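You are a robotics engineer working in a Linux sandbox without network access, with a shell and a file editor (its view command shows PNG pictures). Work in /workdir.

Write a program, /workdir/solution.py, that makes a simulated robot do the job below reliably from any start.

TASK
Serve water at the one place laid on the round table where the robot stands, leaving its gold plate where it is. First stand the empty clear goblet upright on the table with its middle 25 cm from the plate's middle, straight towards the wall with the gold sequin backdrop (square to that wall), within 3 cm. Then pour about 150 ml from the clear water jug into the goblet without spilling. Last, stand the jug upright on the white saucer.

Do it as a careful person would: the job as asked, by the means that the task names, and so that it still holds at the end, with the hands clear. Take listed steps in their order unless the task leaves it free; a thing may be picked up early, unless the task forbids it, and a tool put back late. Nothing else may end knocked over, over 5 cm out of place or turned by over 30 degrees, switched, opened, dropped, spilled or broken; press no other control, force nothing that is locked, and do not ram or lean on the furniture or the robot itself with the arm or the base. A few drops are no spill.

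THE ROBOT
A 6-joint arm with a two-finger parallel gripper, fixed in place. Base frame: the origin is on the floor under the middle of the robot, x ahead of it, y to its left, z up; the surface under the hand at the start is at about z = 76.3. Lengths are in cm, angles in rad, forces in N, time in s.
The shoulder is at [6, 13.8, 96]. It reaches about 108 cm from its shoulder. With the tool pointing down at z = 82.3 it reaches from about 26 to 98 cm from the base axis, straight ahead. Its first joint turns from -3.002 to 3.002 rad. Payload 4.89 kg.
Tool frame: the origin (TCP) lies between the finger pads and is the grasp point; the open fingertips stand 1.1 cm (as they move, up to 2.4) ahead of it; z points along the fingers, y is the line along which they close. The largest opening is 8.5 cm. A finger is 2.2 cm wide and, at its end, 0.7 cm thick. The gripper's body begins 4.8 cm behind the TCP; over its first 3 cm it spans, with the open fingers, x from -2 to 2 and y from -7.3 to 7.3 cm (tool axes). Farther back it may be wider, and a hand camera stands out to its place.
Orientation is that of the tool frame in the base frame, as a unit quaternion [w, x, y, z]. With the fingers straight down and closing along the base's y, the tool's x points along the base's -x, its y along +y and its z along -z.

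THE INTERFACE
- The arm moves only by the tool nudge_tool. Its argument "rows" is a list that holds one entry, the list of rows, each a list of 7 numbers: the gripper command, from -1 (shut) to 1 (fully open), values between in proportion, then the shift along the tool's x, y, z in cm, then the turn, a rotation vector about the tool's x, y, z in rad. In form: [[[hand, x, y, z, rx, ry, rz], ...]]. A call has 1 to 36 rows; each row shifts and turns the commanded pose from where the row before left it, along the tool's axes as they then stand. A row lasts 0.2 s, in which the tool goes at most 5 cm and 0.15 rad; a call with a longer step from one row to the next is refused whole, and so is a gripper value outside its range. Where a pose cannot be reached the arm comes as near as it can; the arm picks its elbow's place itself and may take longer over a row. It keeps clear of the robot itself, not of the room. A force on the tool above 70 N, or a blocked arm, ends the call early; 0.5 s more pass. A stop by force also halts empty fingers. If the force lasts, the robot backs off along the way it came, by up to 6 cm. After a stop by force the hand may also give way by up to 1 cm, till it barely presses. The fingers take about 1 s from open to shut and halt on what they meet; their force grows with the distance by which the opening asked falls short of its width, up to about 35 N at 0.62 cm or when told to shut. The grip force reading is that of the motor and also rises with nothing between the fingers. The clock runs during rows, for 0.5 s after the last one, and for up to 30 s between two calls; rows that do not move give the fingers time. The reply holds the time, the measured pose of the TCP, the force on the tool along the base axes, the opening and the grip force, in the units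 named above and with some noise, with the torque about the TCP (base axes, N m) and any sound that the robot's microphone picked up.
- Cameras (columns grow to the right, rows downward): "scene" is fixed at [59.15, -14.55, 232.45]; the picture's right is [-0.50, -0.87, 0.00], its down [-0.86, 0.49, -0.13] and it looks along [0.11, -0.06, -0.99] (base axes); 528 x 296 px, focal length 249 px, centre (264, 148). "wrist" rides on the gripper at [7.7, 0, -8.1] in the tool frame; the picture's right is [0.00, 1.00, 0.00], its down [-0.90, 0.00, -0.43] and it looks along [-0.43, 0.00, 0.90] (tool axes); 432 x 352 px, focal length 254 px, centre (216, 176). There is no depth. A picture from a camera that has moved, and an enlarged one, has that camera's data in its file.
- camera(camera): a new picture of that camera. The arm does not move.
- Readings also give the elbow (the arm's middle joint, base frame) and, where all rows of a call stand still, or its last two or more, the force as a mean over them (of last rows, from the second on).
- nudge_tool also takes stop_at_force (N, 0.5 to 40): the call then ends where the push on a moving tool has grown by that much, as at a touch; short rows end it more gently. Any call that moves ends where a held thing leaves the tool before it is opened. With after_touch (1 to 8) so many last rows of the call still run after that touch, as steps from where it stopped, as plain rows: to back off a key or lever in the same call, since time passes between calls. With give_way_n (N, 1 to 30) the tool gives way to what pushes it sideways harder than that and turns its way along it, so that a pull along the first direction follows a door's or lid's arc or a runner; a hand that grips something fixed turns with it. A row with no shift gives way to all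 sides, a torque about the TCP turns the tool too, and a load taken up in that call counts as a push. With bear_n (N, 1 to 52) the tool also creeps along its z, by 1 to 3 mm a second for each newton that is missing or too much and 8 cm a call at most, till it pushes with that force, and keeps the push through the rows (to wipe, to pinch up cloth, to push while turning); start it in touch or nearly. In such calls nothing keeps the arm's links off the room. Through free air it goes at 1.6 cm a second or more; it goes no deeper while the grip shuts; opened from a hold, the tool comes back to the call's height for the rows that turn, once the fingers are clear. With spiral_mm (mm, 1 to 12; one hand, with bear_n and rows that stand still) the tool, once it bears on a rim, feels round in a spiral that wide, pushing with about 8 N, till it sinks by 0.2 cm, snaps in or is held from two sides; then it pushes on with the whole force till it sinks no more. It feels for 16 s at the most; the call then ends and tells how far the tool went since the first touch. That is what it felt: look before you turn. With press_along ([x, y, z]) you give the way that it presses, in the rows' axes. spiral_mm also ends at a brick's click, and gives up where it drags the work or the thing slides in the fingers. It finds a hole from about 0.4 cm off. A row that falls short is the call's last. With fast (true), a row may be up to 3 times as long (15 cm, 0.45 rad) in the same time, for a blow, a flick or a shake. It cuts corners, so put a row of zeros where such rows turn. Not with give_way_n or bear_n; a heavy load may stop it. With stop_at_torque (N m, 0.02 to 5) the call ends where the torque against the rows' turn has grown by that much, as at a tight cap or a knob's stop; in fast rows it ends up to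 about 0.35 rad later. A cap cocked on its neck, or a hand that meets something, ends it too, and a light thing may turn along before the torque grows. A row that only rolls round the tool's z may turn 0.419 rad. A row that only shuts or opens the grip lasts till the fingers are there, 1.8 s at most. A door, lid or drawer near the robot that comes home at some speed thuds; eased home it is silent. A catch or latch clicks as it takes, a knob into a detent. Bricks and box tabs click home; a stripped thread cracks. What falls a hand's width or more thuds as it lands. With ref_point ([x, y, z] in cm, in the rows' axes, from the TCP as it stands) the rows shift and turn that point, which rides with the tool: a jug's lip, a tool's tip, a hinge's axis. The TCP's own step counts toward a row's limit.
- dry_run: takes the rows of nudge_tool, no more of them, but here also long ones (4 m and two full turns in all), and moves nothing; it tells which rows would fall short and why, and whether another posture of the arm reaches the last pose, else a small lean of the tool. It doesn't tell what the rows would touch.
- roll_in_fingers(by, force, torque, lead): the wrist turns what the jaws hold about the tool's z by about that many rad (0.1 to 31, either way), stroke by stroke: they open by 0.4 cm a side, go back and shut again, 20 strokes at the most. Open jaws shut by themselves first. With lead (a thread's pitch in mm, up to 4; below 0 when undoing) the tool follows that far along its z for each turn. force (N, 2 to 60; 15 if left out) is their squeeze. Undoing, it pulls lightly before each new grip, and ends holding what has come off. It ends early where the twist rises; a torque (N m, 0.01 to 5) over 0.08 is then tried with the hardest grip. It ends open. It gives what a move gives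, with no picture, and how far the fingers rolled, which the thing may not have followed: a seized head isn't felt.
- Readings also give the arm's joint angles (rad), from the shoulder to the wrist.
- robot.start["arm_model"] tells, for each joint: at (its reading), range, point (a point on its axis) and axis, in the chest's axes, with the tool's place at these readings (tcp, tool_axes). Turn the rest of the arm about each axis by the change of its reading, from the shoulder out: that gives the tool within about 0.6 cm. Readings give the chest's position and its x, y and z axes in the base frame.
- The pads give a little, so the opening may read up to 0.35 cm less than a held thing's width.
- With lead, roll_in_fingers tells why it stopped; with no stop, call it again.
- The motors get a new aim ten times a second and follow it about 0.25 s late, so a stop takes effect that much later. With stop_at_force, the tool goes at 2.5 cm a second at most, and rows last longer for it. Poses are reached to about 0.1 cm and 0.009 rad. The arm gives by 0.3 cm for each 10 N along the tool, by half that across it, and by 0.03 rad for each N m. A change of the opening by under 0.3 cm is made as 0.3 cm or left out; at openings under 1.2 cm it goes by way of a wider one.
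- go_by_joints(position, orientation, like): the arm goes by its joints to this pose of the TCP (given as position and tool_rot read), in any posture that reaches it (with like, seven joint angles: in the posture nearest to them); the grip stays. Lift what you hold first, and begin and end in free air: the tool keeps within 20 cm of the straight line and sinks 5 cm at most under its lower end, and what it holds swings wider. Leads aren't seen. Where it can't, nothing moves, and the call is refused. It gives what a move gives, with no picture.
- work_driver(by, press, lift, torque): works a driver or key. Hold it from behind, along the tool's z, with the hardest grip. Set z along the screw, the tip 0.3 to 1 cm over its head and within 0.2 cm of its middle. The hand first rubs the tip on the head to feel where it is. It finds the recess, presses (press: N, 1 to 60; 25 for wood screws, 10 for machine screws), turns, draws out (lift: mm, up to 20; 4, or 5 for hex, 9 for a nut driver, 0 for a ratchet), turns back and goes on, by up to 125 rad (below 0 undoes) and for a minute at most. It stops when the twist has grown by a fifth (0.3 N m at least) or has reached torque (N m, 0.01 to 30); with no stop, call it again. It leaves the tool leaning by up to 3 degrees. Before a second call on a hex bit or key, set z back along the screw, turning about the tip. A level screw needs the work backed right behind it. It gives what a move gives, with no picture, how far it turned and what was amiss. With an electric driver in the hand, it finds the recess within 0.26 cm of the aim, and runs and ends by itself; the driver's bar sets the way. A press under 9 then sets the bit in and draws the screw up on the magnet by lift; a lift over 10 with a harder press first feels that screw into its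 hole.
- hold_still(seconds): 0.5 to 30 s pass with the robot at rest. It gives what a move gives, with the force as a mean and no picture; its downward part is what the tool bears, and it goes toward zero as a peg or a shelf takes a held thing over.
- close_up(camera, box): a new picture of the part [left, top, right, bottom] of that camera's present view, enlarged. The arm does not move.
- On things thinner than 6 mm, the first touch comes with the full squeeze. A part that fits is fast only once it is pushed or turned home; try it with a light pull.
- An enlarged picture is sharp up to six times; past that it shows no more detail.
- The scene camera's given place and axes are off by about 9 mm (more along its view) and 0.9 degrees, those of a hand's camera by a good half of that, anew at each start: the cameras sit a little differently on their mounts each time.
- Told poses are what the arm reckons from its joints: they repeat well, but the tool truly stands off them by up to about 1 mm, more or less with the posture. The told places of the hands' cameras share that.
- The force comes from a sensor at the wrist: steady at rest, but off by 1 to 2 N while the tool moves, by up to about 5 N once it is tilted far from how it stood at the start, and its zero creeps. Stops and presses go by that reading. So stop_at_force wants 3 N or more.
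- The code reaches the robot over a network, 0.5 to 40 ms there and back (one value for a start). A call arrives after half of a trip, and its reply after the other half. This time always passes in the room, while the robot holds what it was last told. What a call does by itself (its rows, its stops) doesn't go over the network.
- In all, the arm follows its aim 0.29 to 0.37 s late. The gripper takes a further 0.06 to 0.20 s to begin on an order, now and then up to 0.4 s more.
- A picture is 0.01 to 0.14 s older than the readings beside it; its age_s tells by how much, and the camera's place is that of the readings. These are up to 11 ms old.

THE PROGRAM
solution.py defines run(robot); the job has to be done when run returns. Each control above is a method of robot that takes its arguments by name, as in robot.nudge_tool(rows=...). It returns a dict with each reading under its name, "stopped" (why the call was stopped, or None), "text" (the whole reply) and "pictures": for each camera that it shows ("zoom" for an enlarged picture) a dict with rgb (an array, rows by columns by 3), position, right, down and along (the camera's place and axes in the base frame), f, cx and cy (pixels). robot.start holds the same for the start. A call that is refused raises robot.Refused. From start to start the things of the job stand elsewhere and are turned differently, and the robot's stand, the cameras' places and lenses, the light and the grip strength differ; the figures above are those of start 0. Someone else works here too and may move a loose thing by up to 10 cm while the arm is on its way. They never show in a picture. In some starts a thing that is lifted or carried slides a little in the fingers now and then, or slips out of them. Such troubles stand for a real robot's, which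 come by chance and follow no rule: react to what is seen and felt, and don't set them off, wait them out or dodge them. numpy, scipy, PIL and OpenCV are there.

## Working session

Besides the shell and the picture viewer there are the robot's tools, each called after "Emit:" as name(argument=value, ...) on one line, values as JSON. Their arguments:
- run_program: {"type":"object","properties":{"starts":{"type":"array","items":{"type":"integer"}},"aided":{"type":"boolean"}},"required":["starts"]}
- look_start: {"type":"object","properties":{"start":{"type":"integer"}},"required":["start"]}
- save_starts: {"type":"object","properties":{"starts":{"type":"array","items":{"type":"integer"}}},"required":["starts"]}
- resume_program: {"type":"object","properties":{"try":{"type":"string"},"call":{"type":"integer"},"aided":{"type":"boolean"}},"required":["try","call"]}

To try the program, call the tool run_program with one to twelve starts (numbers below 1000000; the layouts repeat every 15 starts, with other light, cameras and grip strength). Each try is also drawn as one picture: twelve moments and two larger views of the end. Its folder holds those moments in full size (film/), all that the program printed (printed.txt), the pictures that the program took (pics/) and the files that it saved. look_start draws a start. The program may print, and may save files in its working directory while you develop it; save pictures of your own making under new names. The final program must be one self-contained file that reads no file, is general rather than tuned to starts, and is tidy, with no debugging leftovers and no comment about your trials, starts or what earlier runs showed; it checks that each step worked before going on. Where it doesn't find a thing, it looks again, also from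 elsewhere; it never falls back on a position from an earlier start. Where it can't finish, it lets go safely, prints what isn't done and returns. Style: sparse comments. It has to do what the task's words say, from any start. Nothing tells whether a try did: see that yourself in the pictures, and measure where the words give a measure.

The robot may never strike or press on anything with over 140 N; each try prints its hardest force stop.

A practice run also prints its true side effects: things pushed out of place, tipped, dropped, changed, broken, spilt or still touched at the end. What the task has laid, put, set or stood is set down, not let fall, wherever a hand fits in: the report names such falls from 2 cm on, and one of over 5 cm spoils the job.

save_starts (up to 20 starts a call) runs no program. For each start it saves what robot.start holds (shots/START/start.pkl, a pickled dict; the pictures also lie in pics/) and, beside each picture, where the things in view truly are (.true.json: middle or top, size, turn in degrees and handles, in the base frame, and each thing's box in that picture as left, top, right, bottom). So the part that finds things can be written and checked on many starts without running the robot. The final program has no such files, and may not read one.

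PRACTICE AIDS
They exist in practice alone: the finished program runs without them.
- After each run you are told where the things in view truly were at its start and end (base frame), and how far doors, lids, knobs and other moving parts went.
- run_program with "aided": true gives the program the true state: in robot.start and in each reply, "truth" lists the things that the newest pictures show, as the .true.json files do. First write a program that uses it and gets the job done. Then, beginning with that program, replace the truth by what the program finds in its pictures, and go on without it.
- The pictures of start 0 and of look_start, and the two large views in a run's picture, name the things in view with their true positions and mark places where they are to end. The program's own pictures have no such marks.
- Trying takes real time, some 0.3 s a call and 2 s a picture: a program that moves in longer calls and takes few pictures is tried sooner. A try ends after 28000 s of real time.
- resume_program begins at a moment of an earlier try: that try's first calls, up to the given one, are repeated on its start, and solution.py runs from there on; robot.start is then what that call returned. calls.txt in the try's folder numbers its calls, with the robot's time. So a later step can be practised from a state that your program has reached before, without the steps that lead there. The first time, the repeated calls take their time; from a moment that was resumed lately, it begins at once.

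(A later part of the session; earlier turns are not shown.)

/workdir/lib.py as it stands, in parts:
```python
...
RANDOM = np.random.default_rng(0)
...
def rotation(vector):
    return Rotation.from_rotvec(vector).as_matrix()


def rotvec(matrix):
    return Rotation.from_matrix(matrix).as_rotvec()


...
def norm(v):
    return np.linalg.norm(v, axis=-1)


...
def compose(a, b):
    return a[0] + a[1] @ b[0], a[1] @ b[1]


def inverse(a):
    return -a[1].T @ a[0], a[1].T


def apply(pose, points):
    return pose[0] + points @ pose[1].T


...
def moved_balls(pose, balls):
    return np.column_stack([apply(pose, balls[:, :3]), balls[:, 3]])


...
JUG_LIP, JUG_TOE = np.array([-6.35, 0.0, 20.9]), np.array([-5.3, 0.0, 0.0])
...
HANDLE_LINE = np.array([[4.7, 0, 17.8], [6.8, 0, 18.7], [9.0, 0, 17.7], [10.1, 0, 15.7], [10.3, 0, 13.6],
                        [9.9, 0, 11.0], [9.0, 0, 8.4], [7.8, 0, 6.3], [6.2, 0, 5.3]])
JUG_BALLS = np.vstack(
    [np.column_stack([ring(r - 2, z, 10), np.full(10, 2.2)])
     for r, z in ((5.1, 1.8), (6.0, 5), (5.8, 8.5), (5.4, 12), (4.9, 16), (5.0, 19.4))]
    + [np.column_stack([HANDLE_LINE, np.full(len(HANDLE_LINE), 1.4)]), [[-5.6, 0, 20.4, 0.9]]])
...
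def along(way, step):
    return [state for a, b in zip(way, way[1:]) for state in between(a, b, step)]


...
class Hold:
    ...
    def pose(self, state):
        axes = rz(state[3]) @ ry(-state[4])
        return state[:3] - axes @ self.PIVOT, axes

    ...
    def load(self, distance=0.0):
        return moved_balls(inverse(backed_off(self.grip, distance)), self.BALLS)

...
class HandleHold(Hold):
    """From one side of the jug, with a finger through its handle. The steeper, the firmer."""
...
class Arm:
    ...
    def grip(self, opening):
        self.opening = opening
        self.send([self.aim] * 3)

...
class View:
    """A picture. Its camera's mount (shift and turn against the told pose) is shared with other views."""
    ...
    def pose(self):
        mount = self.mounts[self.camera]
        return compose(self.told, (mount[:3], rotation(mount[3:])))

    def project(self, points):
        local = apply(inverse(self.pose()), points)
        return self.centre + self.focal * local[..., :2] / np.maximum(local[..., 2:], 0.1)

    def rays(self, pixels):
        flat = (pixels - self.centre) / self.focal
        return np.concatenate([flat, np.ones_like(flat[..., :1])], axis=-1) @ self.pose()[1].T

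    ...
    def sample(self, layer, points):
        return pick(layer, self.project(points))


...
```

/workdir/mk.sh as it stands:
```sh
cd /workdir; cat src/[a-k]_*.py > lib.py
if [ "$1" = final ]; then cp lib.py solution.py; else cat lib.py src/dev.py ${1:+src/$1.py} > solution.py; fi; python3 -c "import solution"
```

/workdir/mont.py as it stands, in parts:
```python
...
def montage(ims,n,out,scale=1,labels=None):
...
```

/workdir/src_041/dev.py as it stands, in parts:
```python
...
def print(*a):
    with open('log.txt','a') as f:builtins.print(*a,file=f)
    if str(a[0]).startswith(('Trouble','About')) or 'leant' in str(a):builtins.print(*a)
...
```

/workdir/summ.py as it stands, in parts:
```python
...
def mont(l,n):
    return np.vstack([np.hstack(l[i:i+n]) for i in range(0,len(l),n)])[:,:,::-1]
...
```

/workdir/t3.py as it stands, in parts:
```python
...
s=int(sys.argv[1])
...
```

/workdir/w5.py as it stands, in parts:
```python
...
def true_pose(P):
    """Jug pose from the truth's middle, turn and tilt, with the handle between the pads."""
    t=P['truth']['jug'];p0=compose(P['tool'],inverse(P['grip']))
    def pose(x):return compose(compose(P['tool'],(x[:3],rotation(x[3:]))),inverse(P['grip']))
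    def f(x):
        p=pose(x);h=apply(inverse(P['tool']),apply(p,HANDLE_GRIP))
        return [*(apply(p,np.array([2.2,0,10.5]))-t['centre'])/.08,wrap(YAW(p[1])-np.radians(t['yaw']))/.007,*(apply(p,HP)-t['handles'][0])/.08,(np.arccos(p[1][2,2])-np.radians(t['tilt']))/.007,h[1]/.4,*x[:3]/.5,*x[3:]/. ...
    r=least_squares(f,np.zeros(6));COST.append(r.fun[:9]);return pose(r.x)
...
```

View /workdir/pics/m.png

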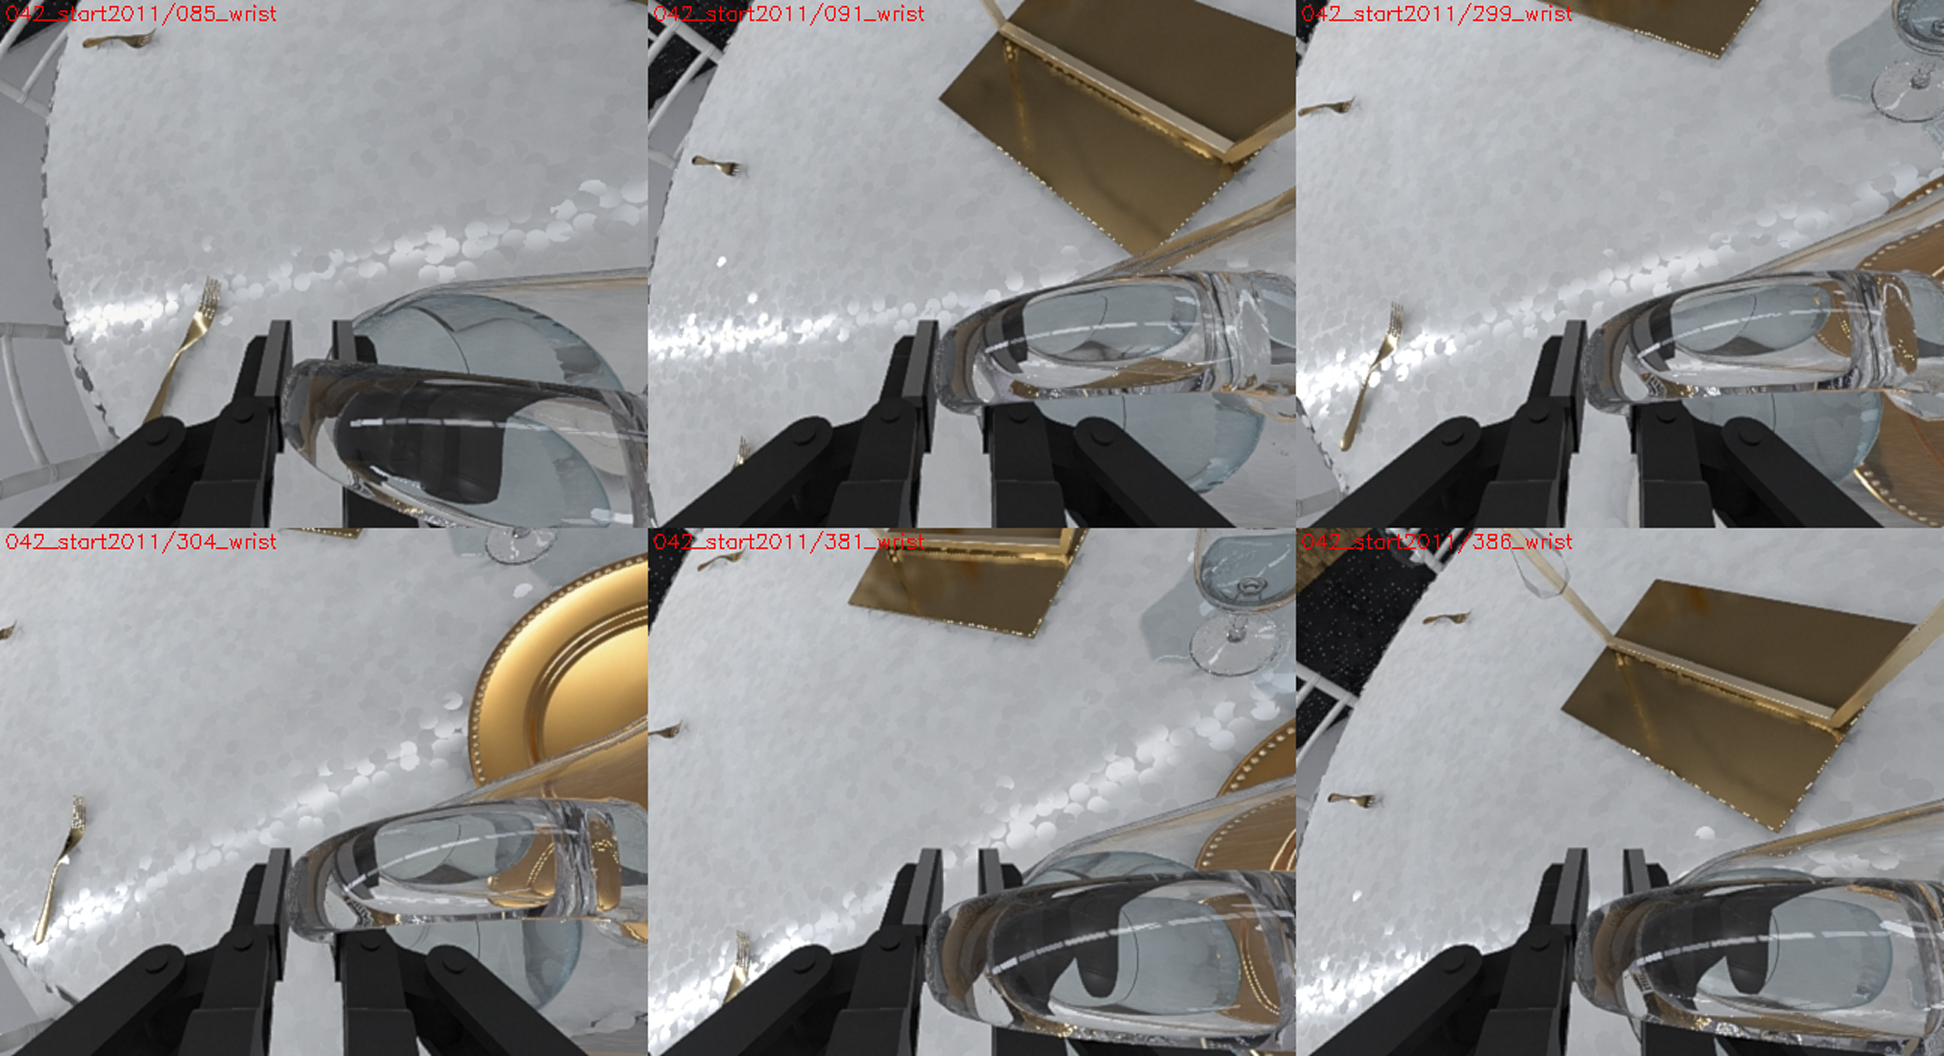

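```bash
cd /workdir && cat > s1.py <<'E'
import glob,pickle,re,os
from lib import *
import w5
S=[]
for d in sorted(glob.glob('runs/*')):
    fs=sorted(glob.glob(d+'/v*.pkl'),key=lambda f:int(re.search(r'/v(\d+)',f).group(1)) if re.search(r'/v(\d+)',f) else 0)
    cur=[]
    for f in fs:
        if '_wrist_' not in f:continue
        try:P=pickle.load(open(f,'rb'))
        except Exception as e:continue
        g=P.get('grip')
        if g is not None and 1.0<P.get('width',0)<3 and g[0][0]>8:
            cur.append(f)
        elif cur:S.append(cur);cur=[]
    if cur:S.append(cur)
pickle.dump(S,open('seqs.pkl','wb'))
print(len(S),sum(map(len,S)))
import collections
print(collections.Counter(s[0].split('/')[1][:3] for s in S))
E
python3 s1.py; cat mont.py; df -h . | tail -1
```

```text
131 640
Counter({'036': 28, '039': 17, '033': 16, '031': 14, '030': 13, '028': 12, '015': 7, '040': 6, '019': 5, '029': 5, '037': 3, '027': 2, '032': 2, '043': 1})
import sys,glob,pickle,cv2,numpy as np,os
def load(f):
    return pickle.load(open(f,'rb'))['rgb'][:,:,::-1].copy() if f.endswith('pkl') else cv2.imread(f)
def montage(ims,n,out,scale=1,labels=None):
    h=max(i.shape[0] for i in ims);w=max(i.shape[1] for i in ims)
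    M=np.zeros((h*((len(ims)+n-1)//n),w*n,3),np.uint8)
    for k,i in enumerate(ims):
        i=np.ascontiguousarray(i)
        if labels: cv2.putText(i,labels[k],(3,13),0,.45,(0,0,255),1)
        M[k//n*h:k//n*h+i.shape[0],k%n*w:k%n*w+i.shape[1]]=i
    if scale!=1: M=cv2.resize(M,None,fx=scale,fy=scale,interpolation=cv2.INTER_CUBIC if scale>1 else cv2.INTER_AREA)
    cv2.imwrite(out,M)
if __name__=='__main__':
    fs=sys.argv[3:]
    montage([load(f) for f in fs],int(sys.argv[1]),'pics/m.png',float(sys.argv[2]),[f.replace('runs/','').replace('pics/','')[:-4] for f in fs])
/dev/vda        252G  7.3G   74G   9% /
```

```bash
cd /workdir && sh mk.sh final && cmp solution.py runs/042_start2011/solution.py && echo same; cat > s2.py <<'E'
import pickle,collections
from lib import *
import mont
S=pickle.load(open('seqs.pkl','rb'))
H=[(w,HandleHold(*w,1)) for w in product((1,-1),(0.6,0.7,0.8,0.9),(0,np.pi))]
def kind(g):return min(H,key=lambda h:norm(rotvec(h[1].grip[1].T@g[1])))[0]
K=collections.defaultdict(list)
for s in S:
    if s[0][5:8]<'028':continue
    P=pickle.load(open(s[0],'rb'));K[kind(P['grip'])].append(s)
ims=[];lab=[]
for k in sorted(K):
    print(k,len(K[k]))
    s=K[k][-1]
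    for f in s[:2]:
        P=pickle.load(open(f,'rb'));im=P['rgb'][:,:,::-1].copy()
        v=View(P,'wrist',P['mounts']);pose=compose(P['tool'],inverse(P['grip']))
        for y in(-.9,.9):
            cv2.polylines(im,[np.int32(np.clip(v.project(apply(pose,HANDLE_LINE+[0,y,0])),-3000,3000))],False,(0,255,0))
        ims.append(im);lab.append('%d %.1f %.0f '%k+f[5:24])
mont.montage(ims,6,'pics/m.png',.75,lab)
E
python3 s2.py
```

```text
same
(-1, 0.6, 0) 2
(-1, 0.6, 3.141592653589793) 4
(-1, 0.7, 0) 1
(-1, 0.7, 3.141592653589793) 11
(-1, 0.8, 0) 9
(-1, 0.8, 3.141592653589793) 20
(-1, 0.9, 0) 6
(1, 0.6, 0) 20
(1, 0.6, 3.141592653589793) 9
(1, 0.7, 0) 1
(1, 0.7, 3.141592653589793) 6
(1, 0.8, 0) 9
(1, 0.8, 3.141592653589793) 19
```

View /workdir/pics/m.png

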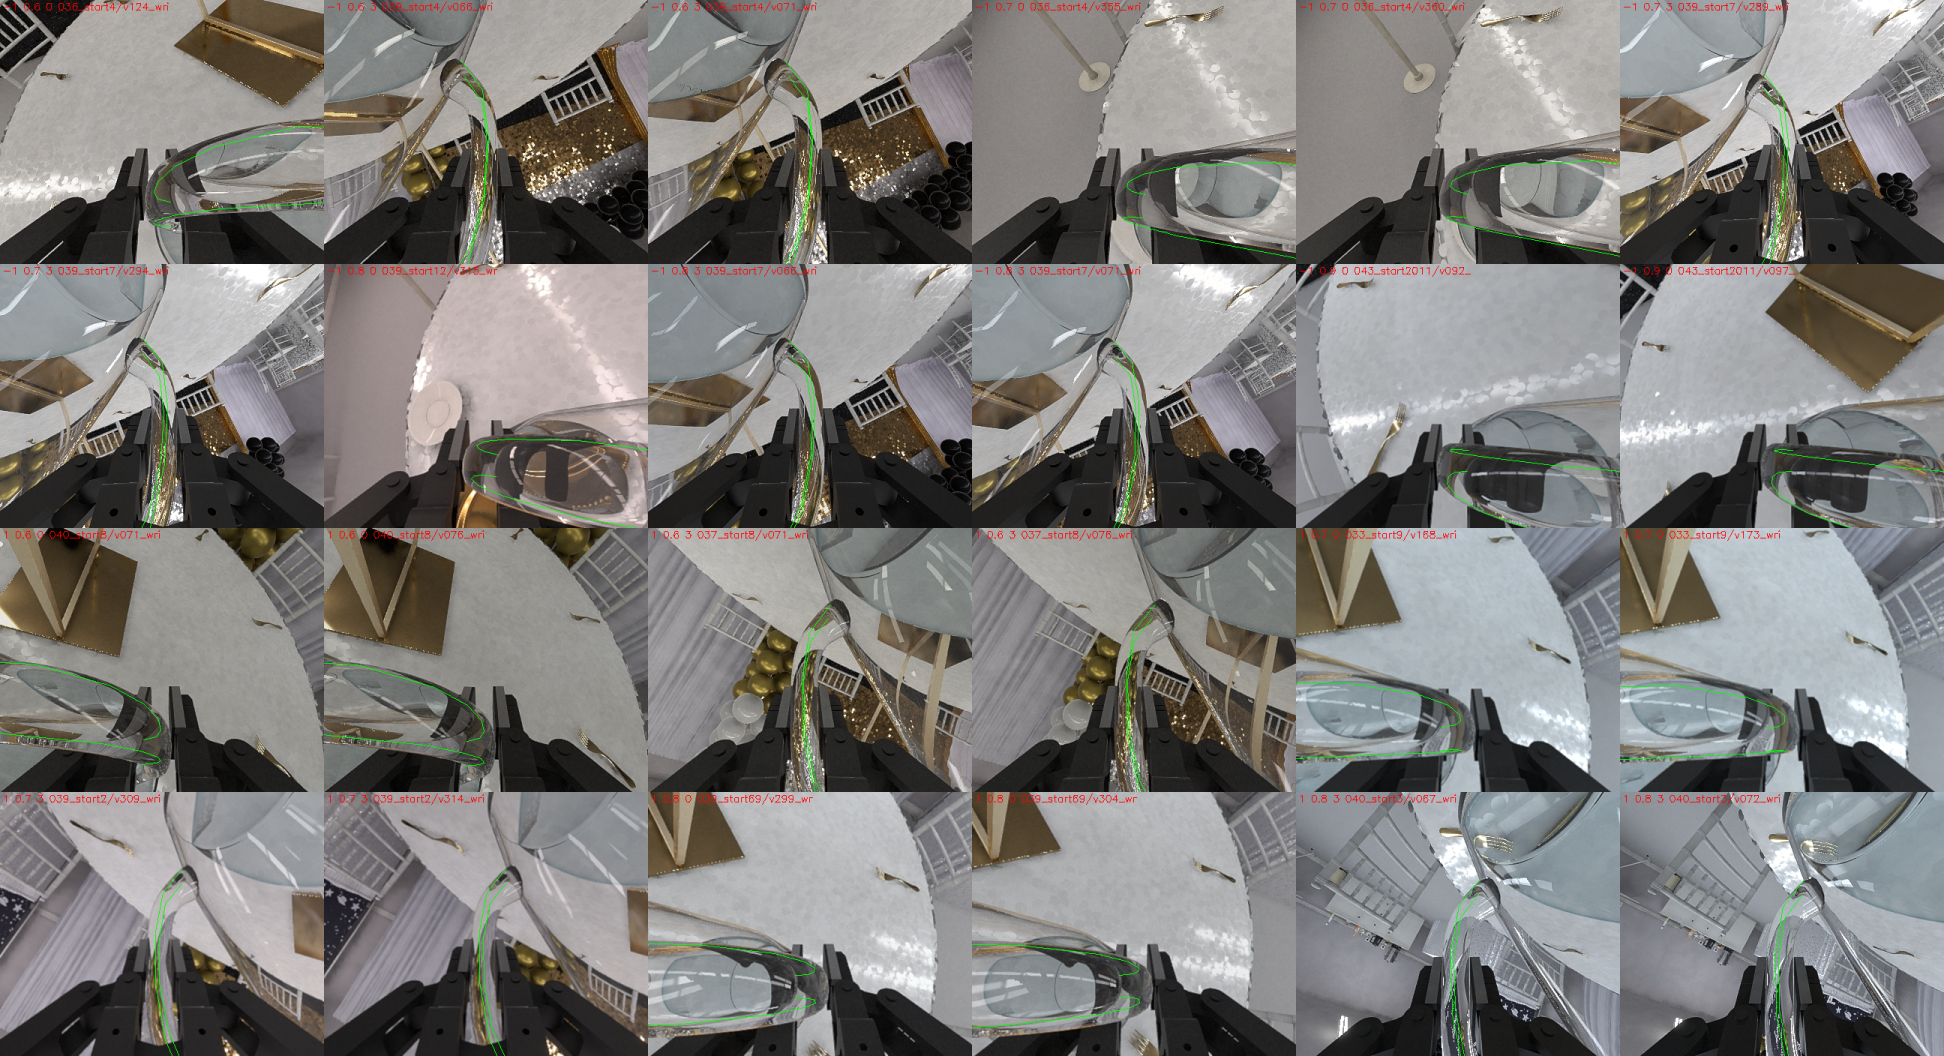

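```bash
cd /workdir && grep -l SLID runs/0[23]*/log.txt | while read f; do grep -H 'SLID jug' $f; done | awk '{print}' | python3 -c "
import sys,re,numpy as np
for l in sys.stdin:
    v=np.array(re.search(r'\[(.*?)\]',l).group(1).split(),float)
    if np.linalg.norm(v)>1.3:print(l.strip())
" | head -40
cat > s3.py <<'E'
import pickle,json,sys
from lib import *
import mont
np.set_printoptions(precision=2,suppress=True,linewidth=200)
def field(view):
    dy,dx=np.gradient(cv2.GaussianBlur(view.light,(0,0),1.2))
    t=cv2.GaussianBlur(np.dstack([dx*dx-dy*dy,2*dx*dy,dx*dx+dy*dy]),(0,0),1.5)
    return t[...,:2]/(t[...,2:]+0.02**2)
HB=np.column_stack([along(HANDLE_LINE,0.5),np.full(len(along(HANDLE_LINE,0.5)),1.3)])
BB=np.vstack([HB,JUG_BALLS])
def marks(view,tool,grip):
    px=np.mgrid[2:view.size[0]:3,2:view.size[1]:3].reshape(2,-1).T
    tip=view.project(apply(tool,np.array([1.3,0,2.4])))
    px=px[px[:,1]<tip[1]+0.6*np.maximum(np.abs(px[:,0]-tip[0])-50,0)]
    eye=view.pose()[0];rays=view.rays(px);rays/=norm(rays)[:,None]
    balls=moved_balls(compose(tool,inverse(grip)),BB)
    depth=rays@(balls[:,:3]-eye).T
    hit=(norm(balls[:,:3]-eye)**2-depth**2<balls[:,3]**2)&(depth>0)
    d=np.where(hit,depth,np.inf).min(axis=1)
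    F=field(view)[px[:,1],px[:,0]]
    ok=np.isfinite(d)&(norm(F)>0.3)
    return apply(inverse(tool),eye+rays[ok]*d[ok,None]),F[ok],px[ok]
def track(pts,F,view,tool):
    G=field(view)
    doubt=np.array([0.4,0.03,0.9,0.02,0.1,0.02]);values=np.zeros(6)
    def score(g,G):
        moved=g[:,None,:3]+pts@rotation(g[:,3:]).transpose(0,2,1)
        return np.sum(np.nan_to_num(view.sample(G,apply(tool,moved)))*F,axis=(1,2))/np.sum(F*F)
    out=[score(values[None],G)[0]]
    for spreads in((0.1,0.03),(1,0.3,0.1,0.03)):
        values=np.zeros(6)
        for spread in spreads:
            g=values+spread*doubt*RANDOM.normal(size=(1000,6));g[0]=values
            s=score(g,cv2.GaussianBlur(G,(0,0),5*spread+.1))*np.exp(-0.01*norm(g/doubt)**2);values=g[s.argmax()]
        out+=[s.max(),values]
    return out
def V(f):
    if f.endswith('pkl'):
        P=pickle.load(open(f,'rb'));return View(P,'wrist',P['mounts']),P['tool'],P['grip'],P
    P=json.load(open(f[:-3]+'json'));P['rgb']=cv2.imread(f)[:,:,::-1]
    Q=pickle.load(open('runs/043_start2011/v092_wrist_seen_in_place-goblet.pkl','rb'));q=View(Q,'wrist',Q['mounts'])
    v=View(P,'wrist',Q['mounts']);return v,compose(v.told,compose(inverse(q.told),Q['tool'])),Q['grip'],P
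def lipmove(values,grip):
    l=apply(inverse(grip),JUG_LIP);return apply((values[:3],rotation(values[3:])),l)-l
if __name__=='__main__':
    R='runs/042_start2011/pics/%s_wrist.png'
    ims=[]
    for a,b in((R%'085',R%'091'),(R%'091',R%'299'),(R%'299',R%'304'),(R%'381',R%'386')):
        va,ta,g,P=V(a);vb,tb,_,Q=V(b)
        pts,F,px=marks(va,ta,g);o=track(pts,F,vb,tb);print(a[-13:],b[-13:],len(pts),o,lipmove(o[-1],g))
        im=P['rgb'][:,:,::-1].copy();im[px[:,1],px[:,0]]=0,0,255;ims.append(im)
        im=Q['rgb'][:,:,::-1].copy()
        for p in vb.project(apply(tb,apply((o[-1][:3],rotation(o[-1][3:])),pts))):cv2.circle(im,(int(p[0]),int(p[1])),0,(0,0,255))
        ims.append(im)
    mont.montage(ims,4,'pics/m.png',1)
E
cat runs/042_start2011/pics/085_wrist.json; python3 s3.py
```

```text
runs/028_start20/log.txt:!!SLID jug [ 0.56 -0.12  1.2 ] call 140 w 1.48 tilt 39
{"position": [75.68, 8.83, 109.64], "right": [-0.7276, -0.5839, -0.3601], "down": [-0.522, 0.8118, -0.2617], "along": [0.4451, -0.0025, -0.8955], "f": 253.7, "cx": 216.0, "cy": 176.0, "age_s": 0.115}085_wrist.png 091_wrist.png 852 [np.float32(0.22994176), np.float64(0.33101654846199224), array([-0.07, -0.  ,  0.3 ,  0.  ,  0.03, -0.  ]), np.float64(0.5453226261075806), array([ 0.39, -0.04,  1.73,  0.01, -0.07,  0.02])] [0.4  0.02 1.97]
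091_wrist.png 299_wrist.png 1007 [np.float32(0.55732405), np.float64(0.5852453766647794), array([ 0.05, -0.  ,  0.09, -0.  ,  0.01, -0.  ]), np.float64(0.5851249266983725), array([ 0.08, -0.  ,  0.1 ,  0.  ,  0.02, -0.  ])] [0.08 0.   0.12]
299_wrist.png 304_wrist.png 1115 [np.float32(0.58101565), np.float64(0.5972008186766439), array([ 0.03, -0.01,  0.03, -0.  ,  0.  ,  0.  ]), np.float64(0.5957729382794286), array([ 0.02, -0.01,  0.04,  0.  ,  0.  ,  0.01])] [-0.12  0.01  0.07]
381_wrist.png 386_wrist.png 1016 [np.float32(0.46389842), np.float64(0.5389768200076774), array([-0.11,  0.  , -0.2 , -0.  , -0.01,  0.  ]), np.float64(0.6286133016682763), array([-0.25, -0.  , -0.16,  0.  , -0.11, -0.  ])] [0.21 0.01 0.07]
```

View /workdir/pics/m.png

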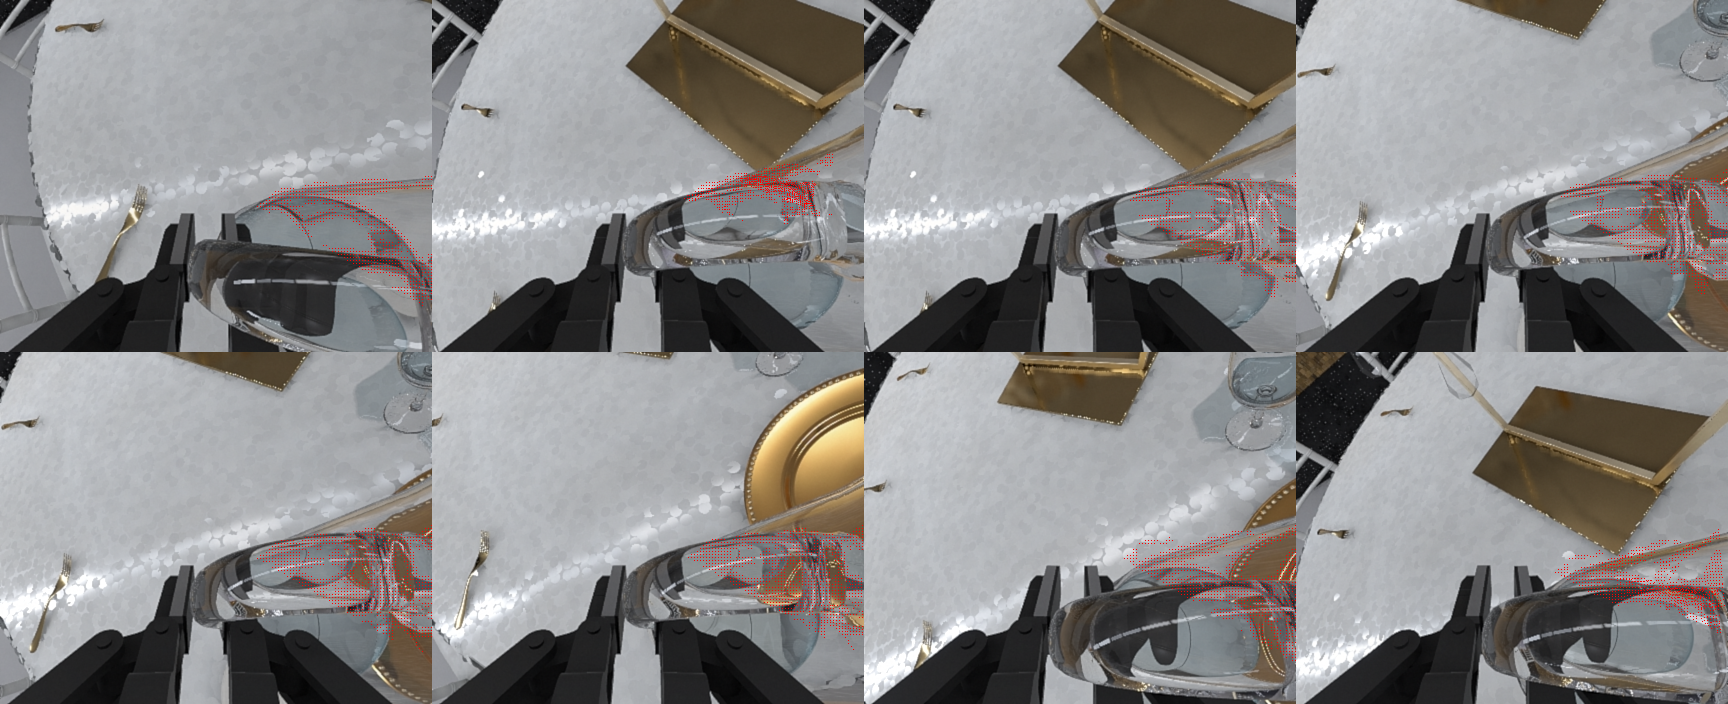

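```bash
cd /workdir && nproc && cat > s4.py <<'E'
import os
os.environ['OMP_NUM_THREADS']='1';os.environ['OPENBLAS_NUM_THREADS']='1'
from s3 import *
import w5,multiprocessing as mp
cv2.setNumThreads(0)
S=[s for s in pickle.load(open('seqs.pkl','rb')) if s[0][5:8]>='028']
def tg(P):
    try:return compose(inverse(w5.true_pose(P)),P['tool'])
    except Exception:return None
def job(ab):
    a,b=ab
    va,ta,g,P=V(a);vb,tb,g2,Q=V(b)
    pts,F,px=marks(va,ta,g);o=track(pts,F,vb,tb)
    ga,gb=tg(P),tg(Q);T='T'
    if ga is None or gb is None:ga,gb,T=g,g2,'e'
    true=apply(inverse(gb),JUG_LIP)-apply(inverse(ga),JUG_LIP)
    return a,b,len(pts),o,lipmove(o[-1],g),true,T,g[1][2,0]>0
if __name__=='__main__':
    R=mp.Pool().map(job,[ab for s in S for ab in zip(s,s[1:])])
    pickle.dump(R,open('s4.pkl','wb'))
    for up in(True,False):
        r=[x for x in R if x[7]==up]
        print(up,len(r),'score pct',np.percentile([x[3][3] for x in r],[0,1,5,25,50,95]),'err',np.percentile([norm(x[4]-x[5]) for x in r],[50,90,97,99,100]))
    for a,b,n,o,l,t,T,up in R:
        if norm(l-t)>.7 or norm(t)>.9 or o[3]<.3:print(a[5:23],b.split('/')[2][:4],up,n,np.array([o[0],o[1],o[3]]),l,t,T)
E
time python3 s4.py
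```

```text
2
True 145 score pct [0.3 0.4 0.5 0.6 0.8 1. ] err [0.3 0.9 1.2 1.4 1.7]
False 275 score pct [0.2 0.3 0.4 0.5 0.7 1. ] err [0.3 1.1 2.  2.8 3.2]
028_start15/v177_w v181 True 908 [0.5 0.5 0.5] [-0.9 -0.   0.7] [-0.1 -0.  -0.1] T
028_start17/v168_w v173 False 2238 [0.4 0.4 0.4] [-0.1 -0.1  0.6] [ 0.2 -0.  -0.4] T
028_start18/v062_w v067 False 1629 [0.5 0.6 0.6] [ 0.1 -0.   0.1] [ 0.7  0.  -0.6] T
028_start19/v169_w v173 False 2477 [0.4 0.5 0.5] [-0.3 -0.   1. ] [ 0.1 -0.   0. ] T
028_start21/v174_w v178 False 2331 [0.3 0.4 0.4] [-0.5  0.   0.7] [ 0.2  0.  -0.1] T
028_start23/v164_w v169 True 1195 [0.2 0.4 0.6] [ 0.2 -0.   1.1] [ 0.5 -0.   1.4] T
028_start28/v082_w v087 False 2001 [0.4 0.5 0.5] [0.1 0.1 0.8] [ 0.1  0.  -0. ] T
028_start28/v089_w v093 False 2373 [0.5 0.5 0.5] [-0.3 -0.   0.6] [-0.  0. -0.] T
028_start28/v192_w v196 False 2395 [0.7 0.7 0.7] [-0.2  0.   0.6] [ 0.1  0.  -0. ] T
028_start29/v062_w v067 True 718 [0.1 0.3 0.6] [-0.3 -0.   1.6] [-0.   0.   0.8] T
028_start4/v062_wr v066 False 2013 [0.4 0.5 0.5] [-0.5  0.1  1.1] [-0.1 -0.1  0.3] T
028_start4/v068_wr v072 False 2435 [0.5 0.5 0.6] [-0.3  0.1  0.2] [ 0.1  0.2 -0.5] T
028_start4/v074_wr v169 False 2410 [0.4 0.5 0.7] [-0.3  0.   0.3] [-1.1  0.2  0.5] T
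028_start4/v169_wr v173 False 2697 [0.4 0.4 0.4] [0.4 0.1 0.4] [ 0.4 -0.  -0.4] T
029_start4/v092_wr v096 False 2250 [0.3 0.3 0.4] [-0.2  0.   1.3] [ 0.6  0.  -0.6] T
029_start4/v098_wr v102 False 2277 [0.3 0.3 0.4] [-0.5  0.1  0.5] [-0.3  0.2 -0.2] T
029_start4/v199_wr v203 False 2310 [0.4 0.5 0.5] [-0.7  0.   1.5] [ 0.2  0.  -0.1] T
029_start9/v088_wr v093 False 1898 [0.5 0.5 0.6] [-0.3 -0.1  1.1] [ 0.3 -0.1 -0.3] T
029_start9/v212_wr v216 False 2514 [0.7 0.7 0.7] [-0.8  0.   1.2] [ 0.  0. -0.] T
030_start30/v066_w v071 True 790 [0.6 0.8 0.8] [-0.1 -0.1  0.2] [-1.4 -0.2  0.2] e
030_start30/v187_w v189 True 1051 [1. 1. 1.] [0. 0. 0.] [0.9 0.  1.4] e
030_start31/v066_w v070 True 1045 [0.9 0.9 0.9] [-0.1  0.   0. ] [-1.3  0.1 -0. ] e
030_start32/v062_w v067 False 1861 [0.5 0.5 0.6] [ 0.2 -0.  -0.1] [ 1.6  0.1 -0. ] e
030_start32/v069_w v073 False 2541 [0.4 0.4 0.4] [-0.4 -0.   0.6] [0. 0. 0.] e
030_start32/v177_w v181 False 3748 [0.3 0.3 0.3] [-0.  0. -0.] [0. 0. 0.] e
030_start33/v062_w v067 False 1825 [0.6 0.6 0.6] [-0.1  0.   0.3] [1.4 0.  0.4] e
030_start33/v069_w v073 False 2016 [0.8 0.8 0.8] [-0.4  0.   0.6] [0. 0. 0.] e
030_start33/v163_w v168 False 2197 [0.3 0.4 0.4] [-0.3 -0.1  0.7] [ 0. -0. -0.] e
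030_start34/v062_w v066 True 825 [0.8 0.8 0.8] [ 0.  -0.1 -0.1] [-0.8  0.   0.5] e
030_start35/v062_w v064 False 2036 [1. 1. 1.] [0. 0. 0.] [ 1.  -0.1 -0.1] e
030_start35/v109_w v111 False 2444 [1. 1. 1.] [0. 0. 0.] [ 0.6 -0.2  0.4] e
030_start36/v062_w v066 False 2073 [0.5 0.6 0.6] [-0.   0.1  0.3] [ 0.6  0.  -0.7] e
030_start36/v170_w v174 False 2618 [0.4 0.5 0.5] [-0.2  0.   0.7] [ 0.   0.  -0.2] e
030_start37/v083_w v087 False 2413 [0.3 0.4 0.4] [-0.6  0.1  1.3] [ 1.9 -0.2 -0.6] e
030_start37/v089_w v093 False 2154 [0.4 0.4 0.4] [-0.6  0.   1.1] [0. 0. 0.] e
030_start37/v093_w v095 False 2243 [1. 1. 1.] [-0. -0.  0.] [ 2.3 -0.4  1.4] e
030_start37/v095_w v208 False 2569 [0.4 0.4 0.5] [ 0.1 -0.   1.3] [0. 0. 0.] e
030_start37/v208_w v212 False 2634 [0.5 0.5 0.5] [-0.1 -0.   0.4] [-2.3  0.6 -1.5] e
030_start40/v062_w v067 True 945 [0.6 0.6 0.6] [-0.1 -0.   0.1] [-1.  -0.1  0.2] e
030_start40/v183_w v187 True 953 [0.5 0.6 0.5] [-0.6  0.   0.9] [0. 0. 0.] e
030_start41/v062_w v066 False 1975 [0.5 0.5 0.5] [-0.4  0.1  0.5] [ 1.5  0.1 -0.7] e
030_start41/v178_w v182 False 2698 [0.5 0.5 0.6] [0.2 0.1 1.2] [-0.9  0.2  0.1] e
030_start42/v066_w v071 False 1282 [0.4 0.5 0.6] [-0.4 -0.1  0.8] [ 2.  -0.2 -0.8] e
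030_start43/v066_w v071 False 2049 [0.2 0.3 0.4] [0.2 0.  1.6] [0.7 0.3 0.5] e
030_start43/v071_w v073 False 2501 [1. 1. 1.] [0. 0. 0.] [ 0.5 -0.2 -0.5] e
030_start43/v169_w v174 False 2714 [0.4 0.5 0.5] [ 0.1 -0.   0.8] [-0.3 -0.1  0. ] e
030_start43/v176_w v180 False 2687 [0.5 0.5 0.6] [-0.3 -0.   1. ] [0. 0. 0.] e
031_start20/v066_w v071 False 2385 [0.4 0.5 0.5] [-0.3  0.   0.9] [0. 0. 0.] e
031_start20/v071_w v076 False 3040 [0.4 0.4 0.4] [-0.4  0.   1.1] [0. 0. 0.] e
031_start32/v071_w v178 False 2795 [0.5 0.5 0.5] [-0.5  0.   0.7] [-0.1 -0.1 -0. ] e
031_start32/v178_w v183 False 3639 [0.3 0.3 0.3] [ 0.1 -0.   0.5] [-0.   0.  -0.3] e
031_start35/v066_w v071 False 2096 [0.4 0.5 0.5] [-0.1 -0.   0.2] [ 0.7 -0.2  0. ] e
031_start35/v071_w v182 False 2185 [0.4 0.4 0.5] [-0.4 -0.   0.8] [-0.6  0.2 -0.1] e
031_start42/v233_w v336 False 2103 [0.3 0.3 0.4] [-0.9 -0.   1.8] [-0.1 -0.3 -0.4] e
031_start44/v072_w v187 True 964 [0.5 0.6 0.7] [-0.5  0.   0.8] [ 0.5 -0.2 -0. ] e
031_start44/v187_w v192 True 867 [0.5 0.6 0.6] [-0.9  0.   0.7] [ 0.2 -0.   0.1] e
031_start46/v186_w v191 True 872 [0.6 0.7 0.7] [-0.4  0.1  0.3] [-0.6 -0.1 -0.4] e
031_start49/v066_w v071 False 2369 [0.5 0.6 0.6] [-0.1  0.   0.8] [-0.1 -0.  -0. ] e
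031_start52/v087_w v092 False 2459 [0.4 0.5 0.5] [-0.3  0.   0.6] [ 0.2  0.  -0.3] e
031_start52/v092_w v205 False 2503 [0.3 0.3 0.3] [-0.7  0.   0.3] [-0.7  0.1  0.6] e
033_start1/v187_wr v342 True 830 [0.7 0.8 0.8] [-0.6  0.1  0.6] [-0.   0.   0.2] T
033_start1/v379_wr v384 True 1004 [0.5 0.6 0.6] [-0.5 -0.1  0.5] [-0.  -0.  -0.2] T
033_start12/v190_w v340 False 2276 [0.3 0.3 0.4] [ 0.2 -0.1  0.7] [-1.   0.1  0.8] T
033_start2/v175_wr v326 False 2300 [0.3 0.3 0.3] [ 0.7  0.  -0.6] [ 0.1 -0.1 -0.1] T
033_start2/v368_wr v373 False 1865 [0.3 0.3 0.4] [-0.4 -0.   0.9] [ 0.3  0.  -0.2] T
033_start9/v173_wr v314 True 861 [0.5 0.6 0.7] [-0.7 -0.   0.9] [-0.2 -0.  -0.1] T
036_start1/v190_wr v195 False 2271 [0.4 0.4 0.4] [-0.4  0.   0.7] [ 0.3  0.  -0.3] T
036_start1/v195_wr v200 False 2985 [0.2 0.2 0.2] [ 0.1 -0.   0.1] [-0.3 -0.   0.5] T
036_start1/v200_wr v352 False 2364 [0.3 0.3 0.3] [ 0.2 -0.   0.6] [ 0.3  0.  -0.4] T
036_start13/v185_w v340 False 2008 [0.3 0.4 0.4] [-0.4 -0.1  1. ] [ 0.  -0.1 -0.2] T
036_start14/v205_w v210 False 2191 [0.8 0.8 0.8] [ 0.2 -0.  -0.4] [-0.3  0.1  0.3] T
036_start14/v390_w v395 True 843 [0.8 0.8 0.8] [-0.1 -0.   0.3] [-0.7  0.  -0.5] T
036_start5/v171_wr v307 False 1980 [0.5 0.5 0.5] [-0.4  0.1  0.8] [ 0.1  0.  -0.1] T
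036_start6/v169_wr v174 False 2625 [0.5 0.5 0.6] [-0.6  0.1  0.9] [-0.  -0.   0.1] T
036_start6/v174_wr v314 False 2915 [0.3 0.4 0.5] [ 0.1  0.1 -0.4] [-0.8  0.2  0.1] T
036_start6/v353_wr v358 False 2129 [0.5 0.6 0.6] [-0.7  0.1  1.5] [ 0.3  0.  -0.2] T
036_start7/v174_wr v308 False 2174 [0.4 0.4 0.4] [-0.4  0.   1.1] [ 0.3  0.1 -0.6] T
037_start5/v074_wr v209 False 2573 [0.4 0.4 0.4] [-0.7  0.   0.6] [0. 0. 0.] T
037_start8/v218_wr v223 False 2439 [0.6 0.7 0.6] [-0.3  0.   1.1] [-0. -0.  0.] T
039_start11/v071_w v245 False 2255 [0.5 0.5 0.5] [-0.3 -0.   0.3] [ 0.3  0.  -0. ] T
039_start11/v313_w v500 False 2393 [0.5 0.5 0.5] [-0.5  0.   0.5] [ 0.3  0.1 -0.5] T
039_start12/v076_w v249 False 2235 [0.4 0.4 0.4] [ 0.8 -0.  -0.2] [ 0.1 -0.1 -0.1] T
039_start12/v249_w v254 False 2841 [0.4 0.4 0.4] [-0.6  0.   1.4] [-0.2  0.1  0.3] T
039_start14/v301_w v476 False 2616 [0.2 0.3 0.3] [ 0.   0.  -0.3] [-0.  -0.  -0.1] T
039_start2/v072_wr v246 False 1793 [0.4 0.4 0.4] [-0.9 -0.1  0.9] [-0.   0.1  0.2] T
039_start2/v314_wr v493 False 2018 [0.4 0.4 0.4] [ 0.2 -0.1  0.3] [ 0.3 -0.1 -0.4] T
039_start7/v071_wr v230 False 1900 [0.4 0.4 0.4] [-0.5  0.   0.8] [ 0.1  0.  -0.2] T
039_start7/v294_wr v480 False 2268 [0.4 0.4 0.4] [-0.9  0.1  0.7] [-0.5 -0.   0.1] T
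039_start7/v480_wr v485 False 1801 [0.5 0.5 0.6] [-0.3  0.   1. ] [ 0.  0. -0.] T
040_start0/v076_wr v238 True 1353 [0.6 0.6 0.6] [-0.6  0.   0.8] [-0.1  0.  -0.1] T
040_start14/v072_w v247 True 947 [0.5 0.7 0.7] [-0.3 -0.   0.7] [ 0.4 -0.   0.2] T
040_start2/v251_wr v256 False 1714 [0.5 0.6 0.6] [-0.4 -0.   1. ] [ 0. -0. -0.] T
040_start3/v072_wr v234 False 2414 [0.3 0.3 0.4] [-0.8 -0.1  0.9] [ 1.3 -0.2 -1. ] T
040_start3/v234_wr v239 False 2600 [0.6 0.6 0.6] [-0.3 -0.1  0.9] [-0.1 -0.  -0.1] T
040_start8/v076_wr v255 True 837 [0.3 0.5 0.5] [-1.  -0.1  1.6] [0.3 0.1 1.1] T
real	2m46.113s
user	4m34.358s
sys	0m48.683s
```

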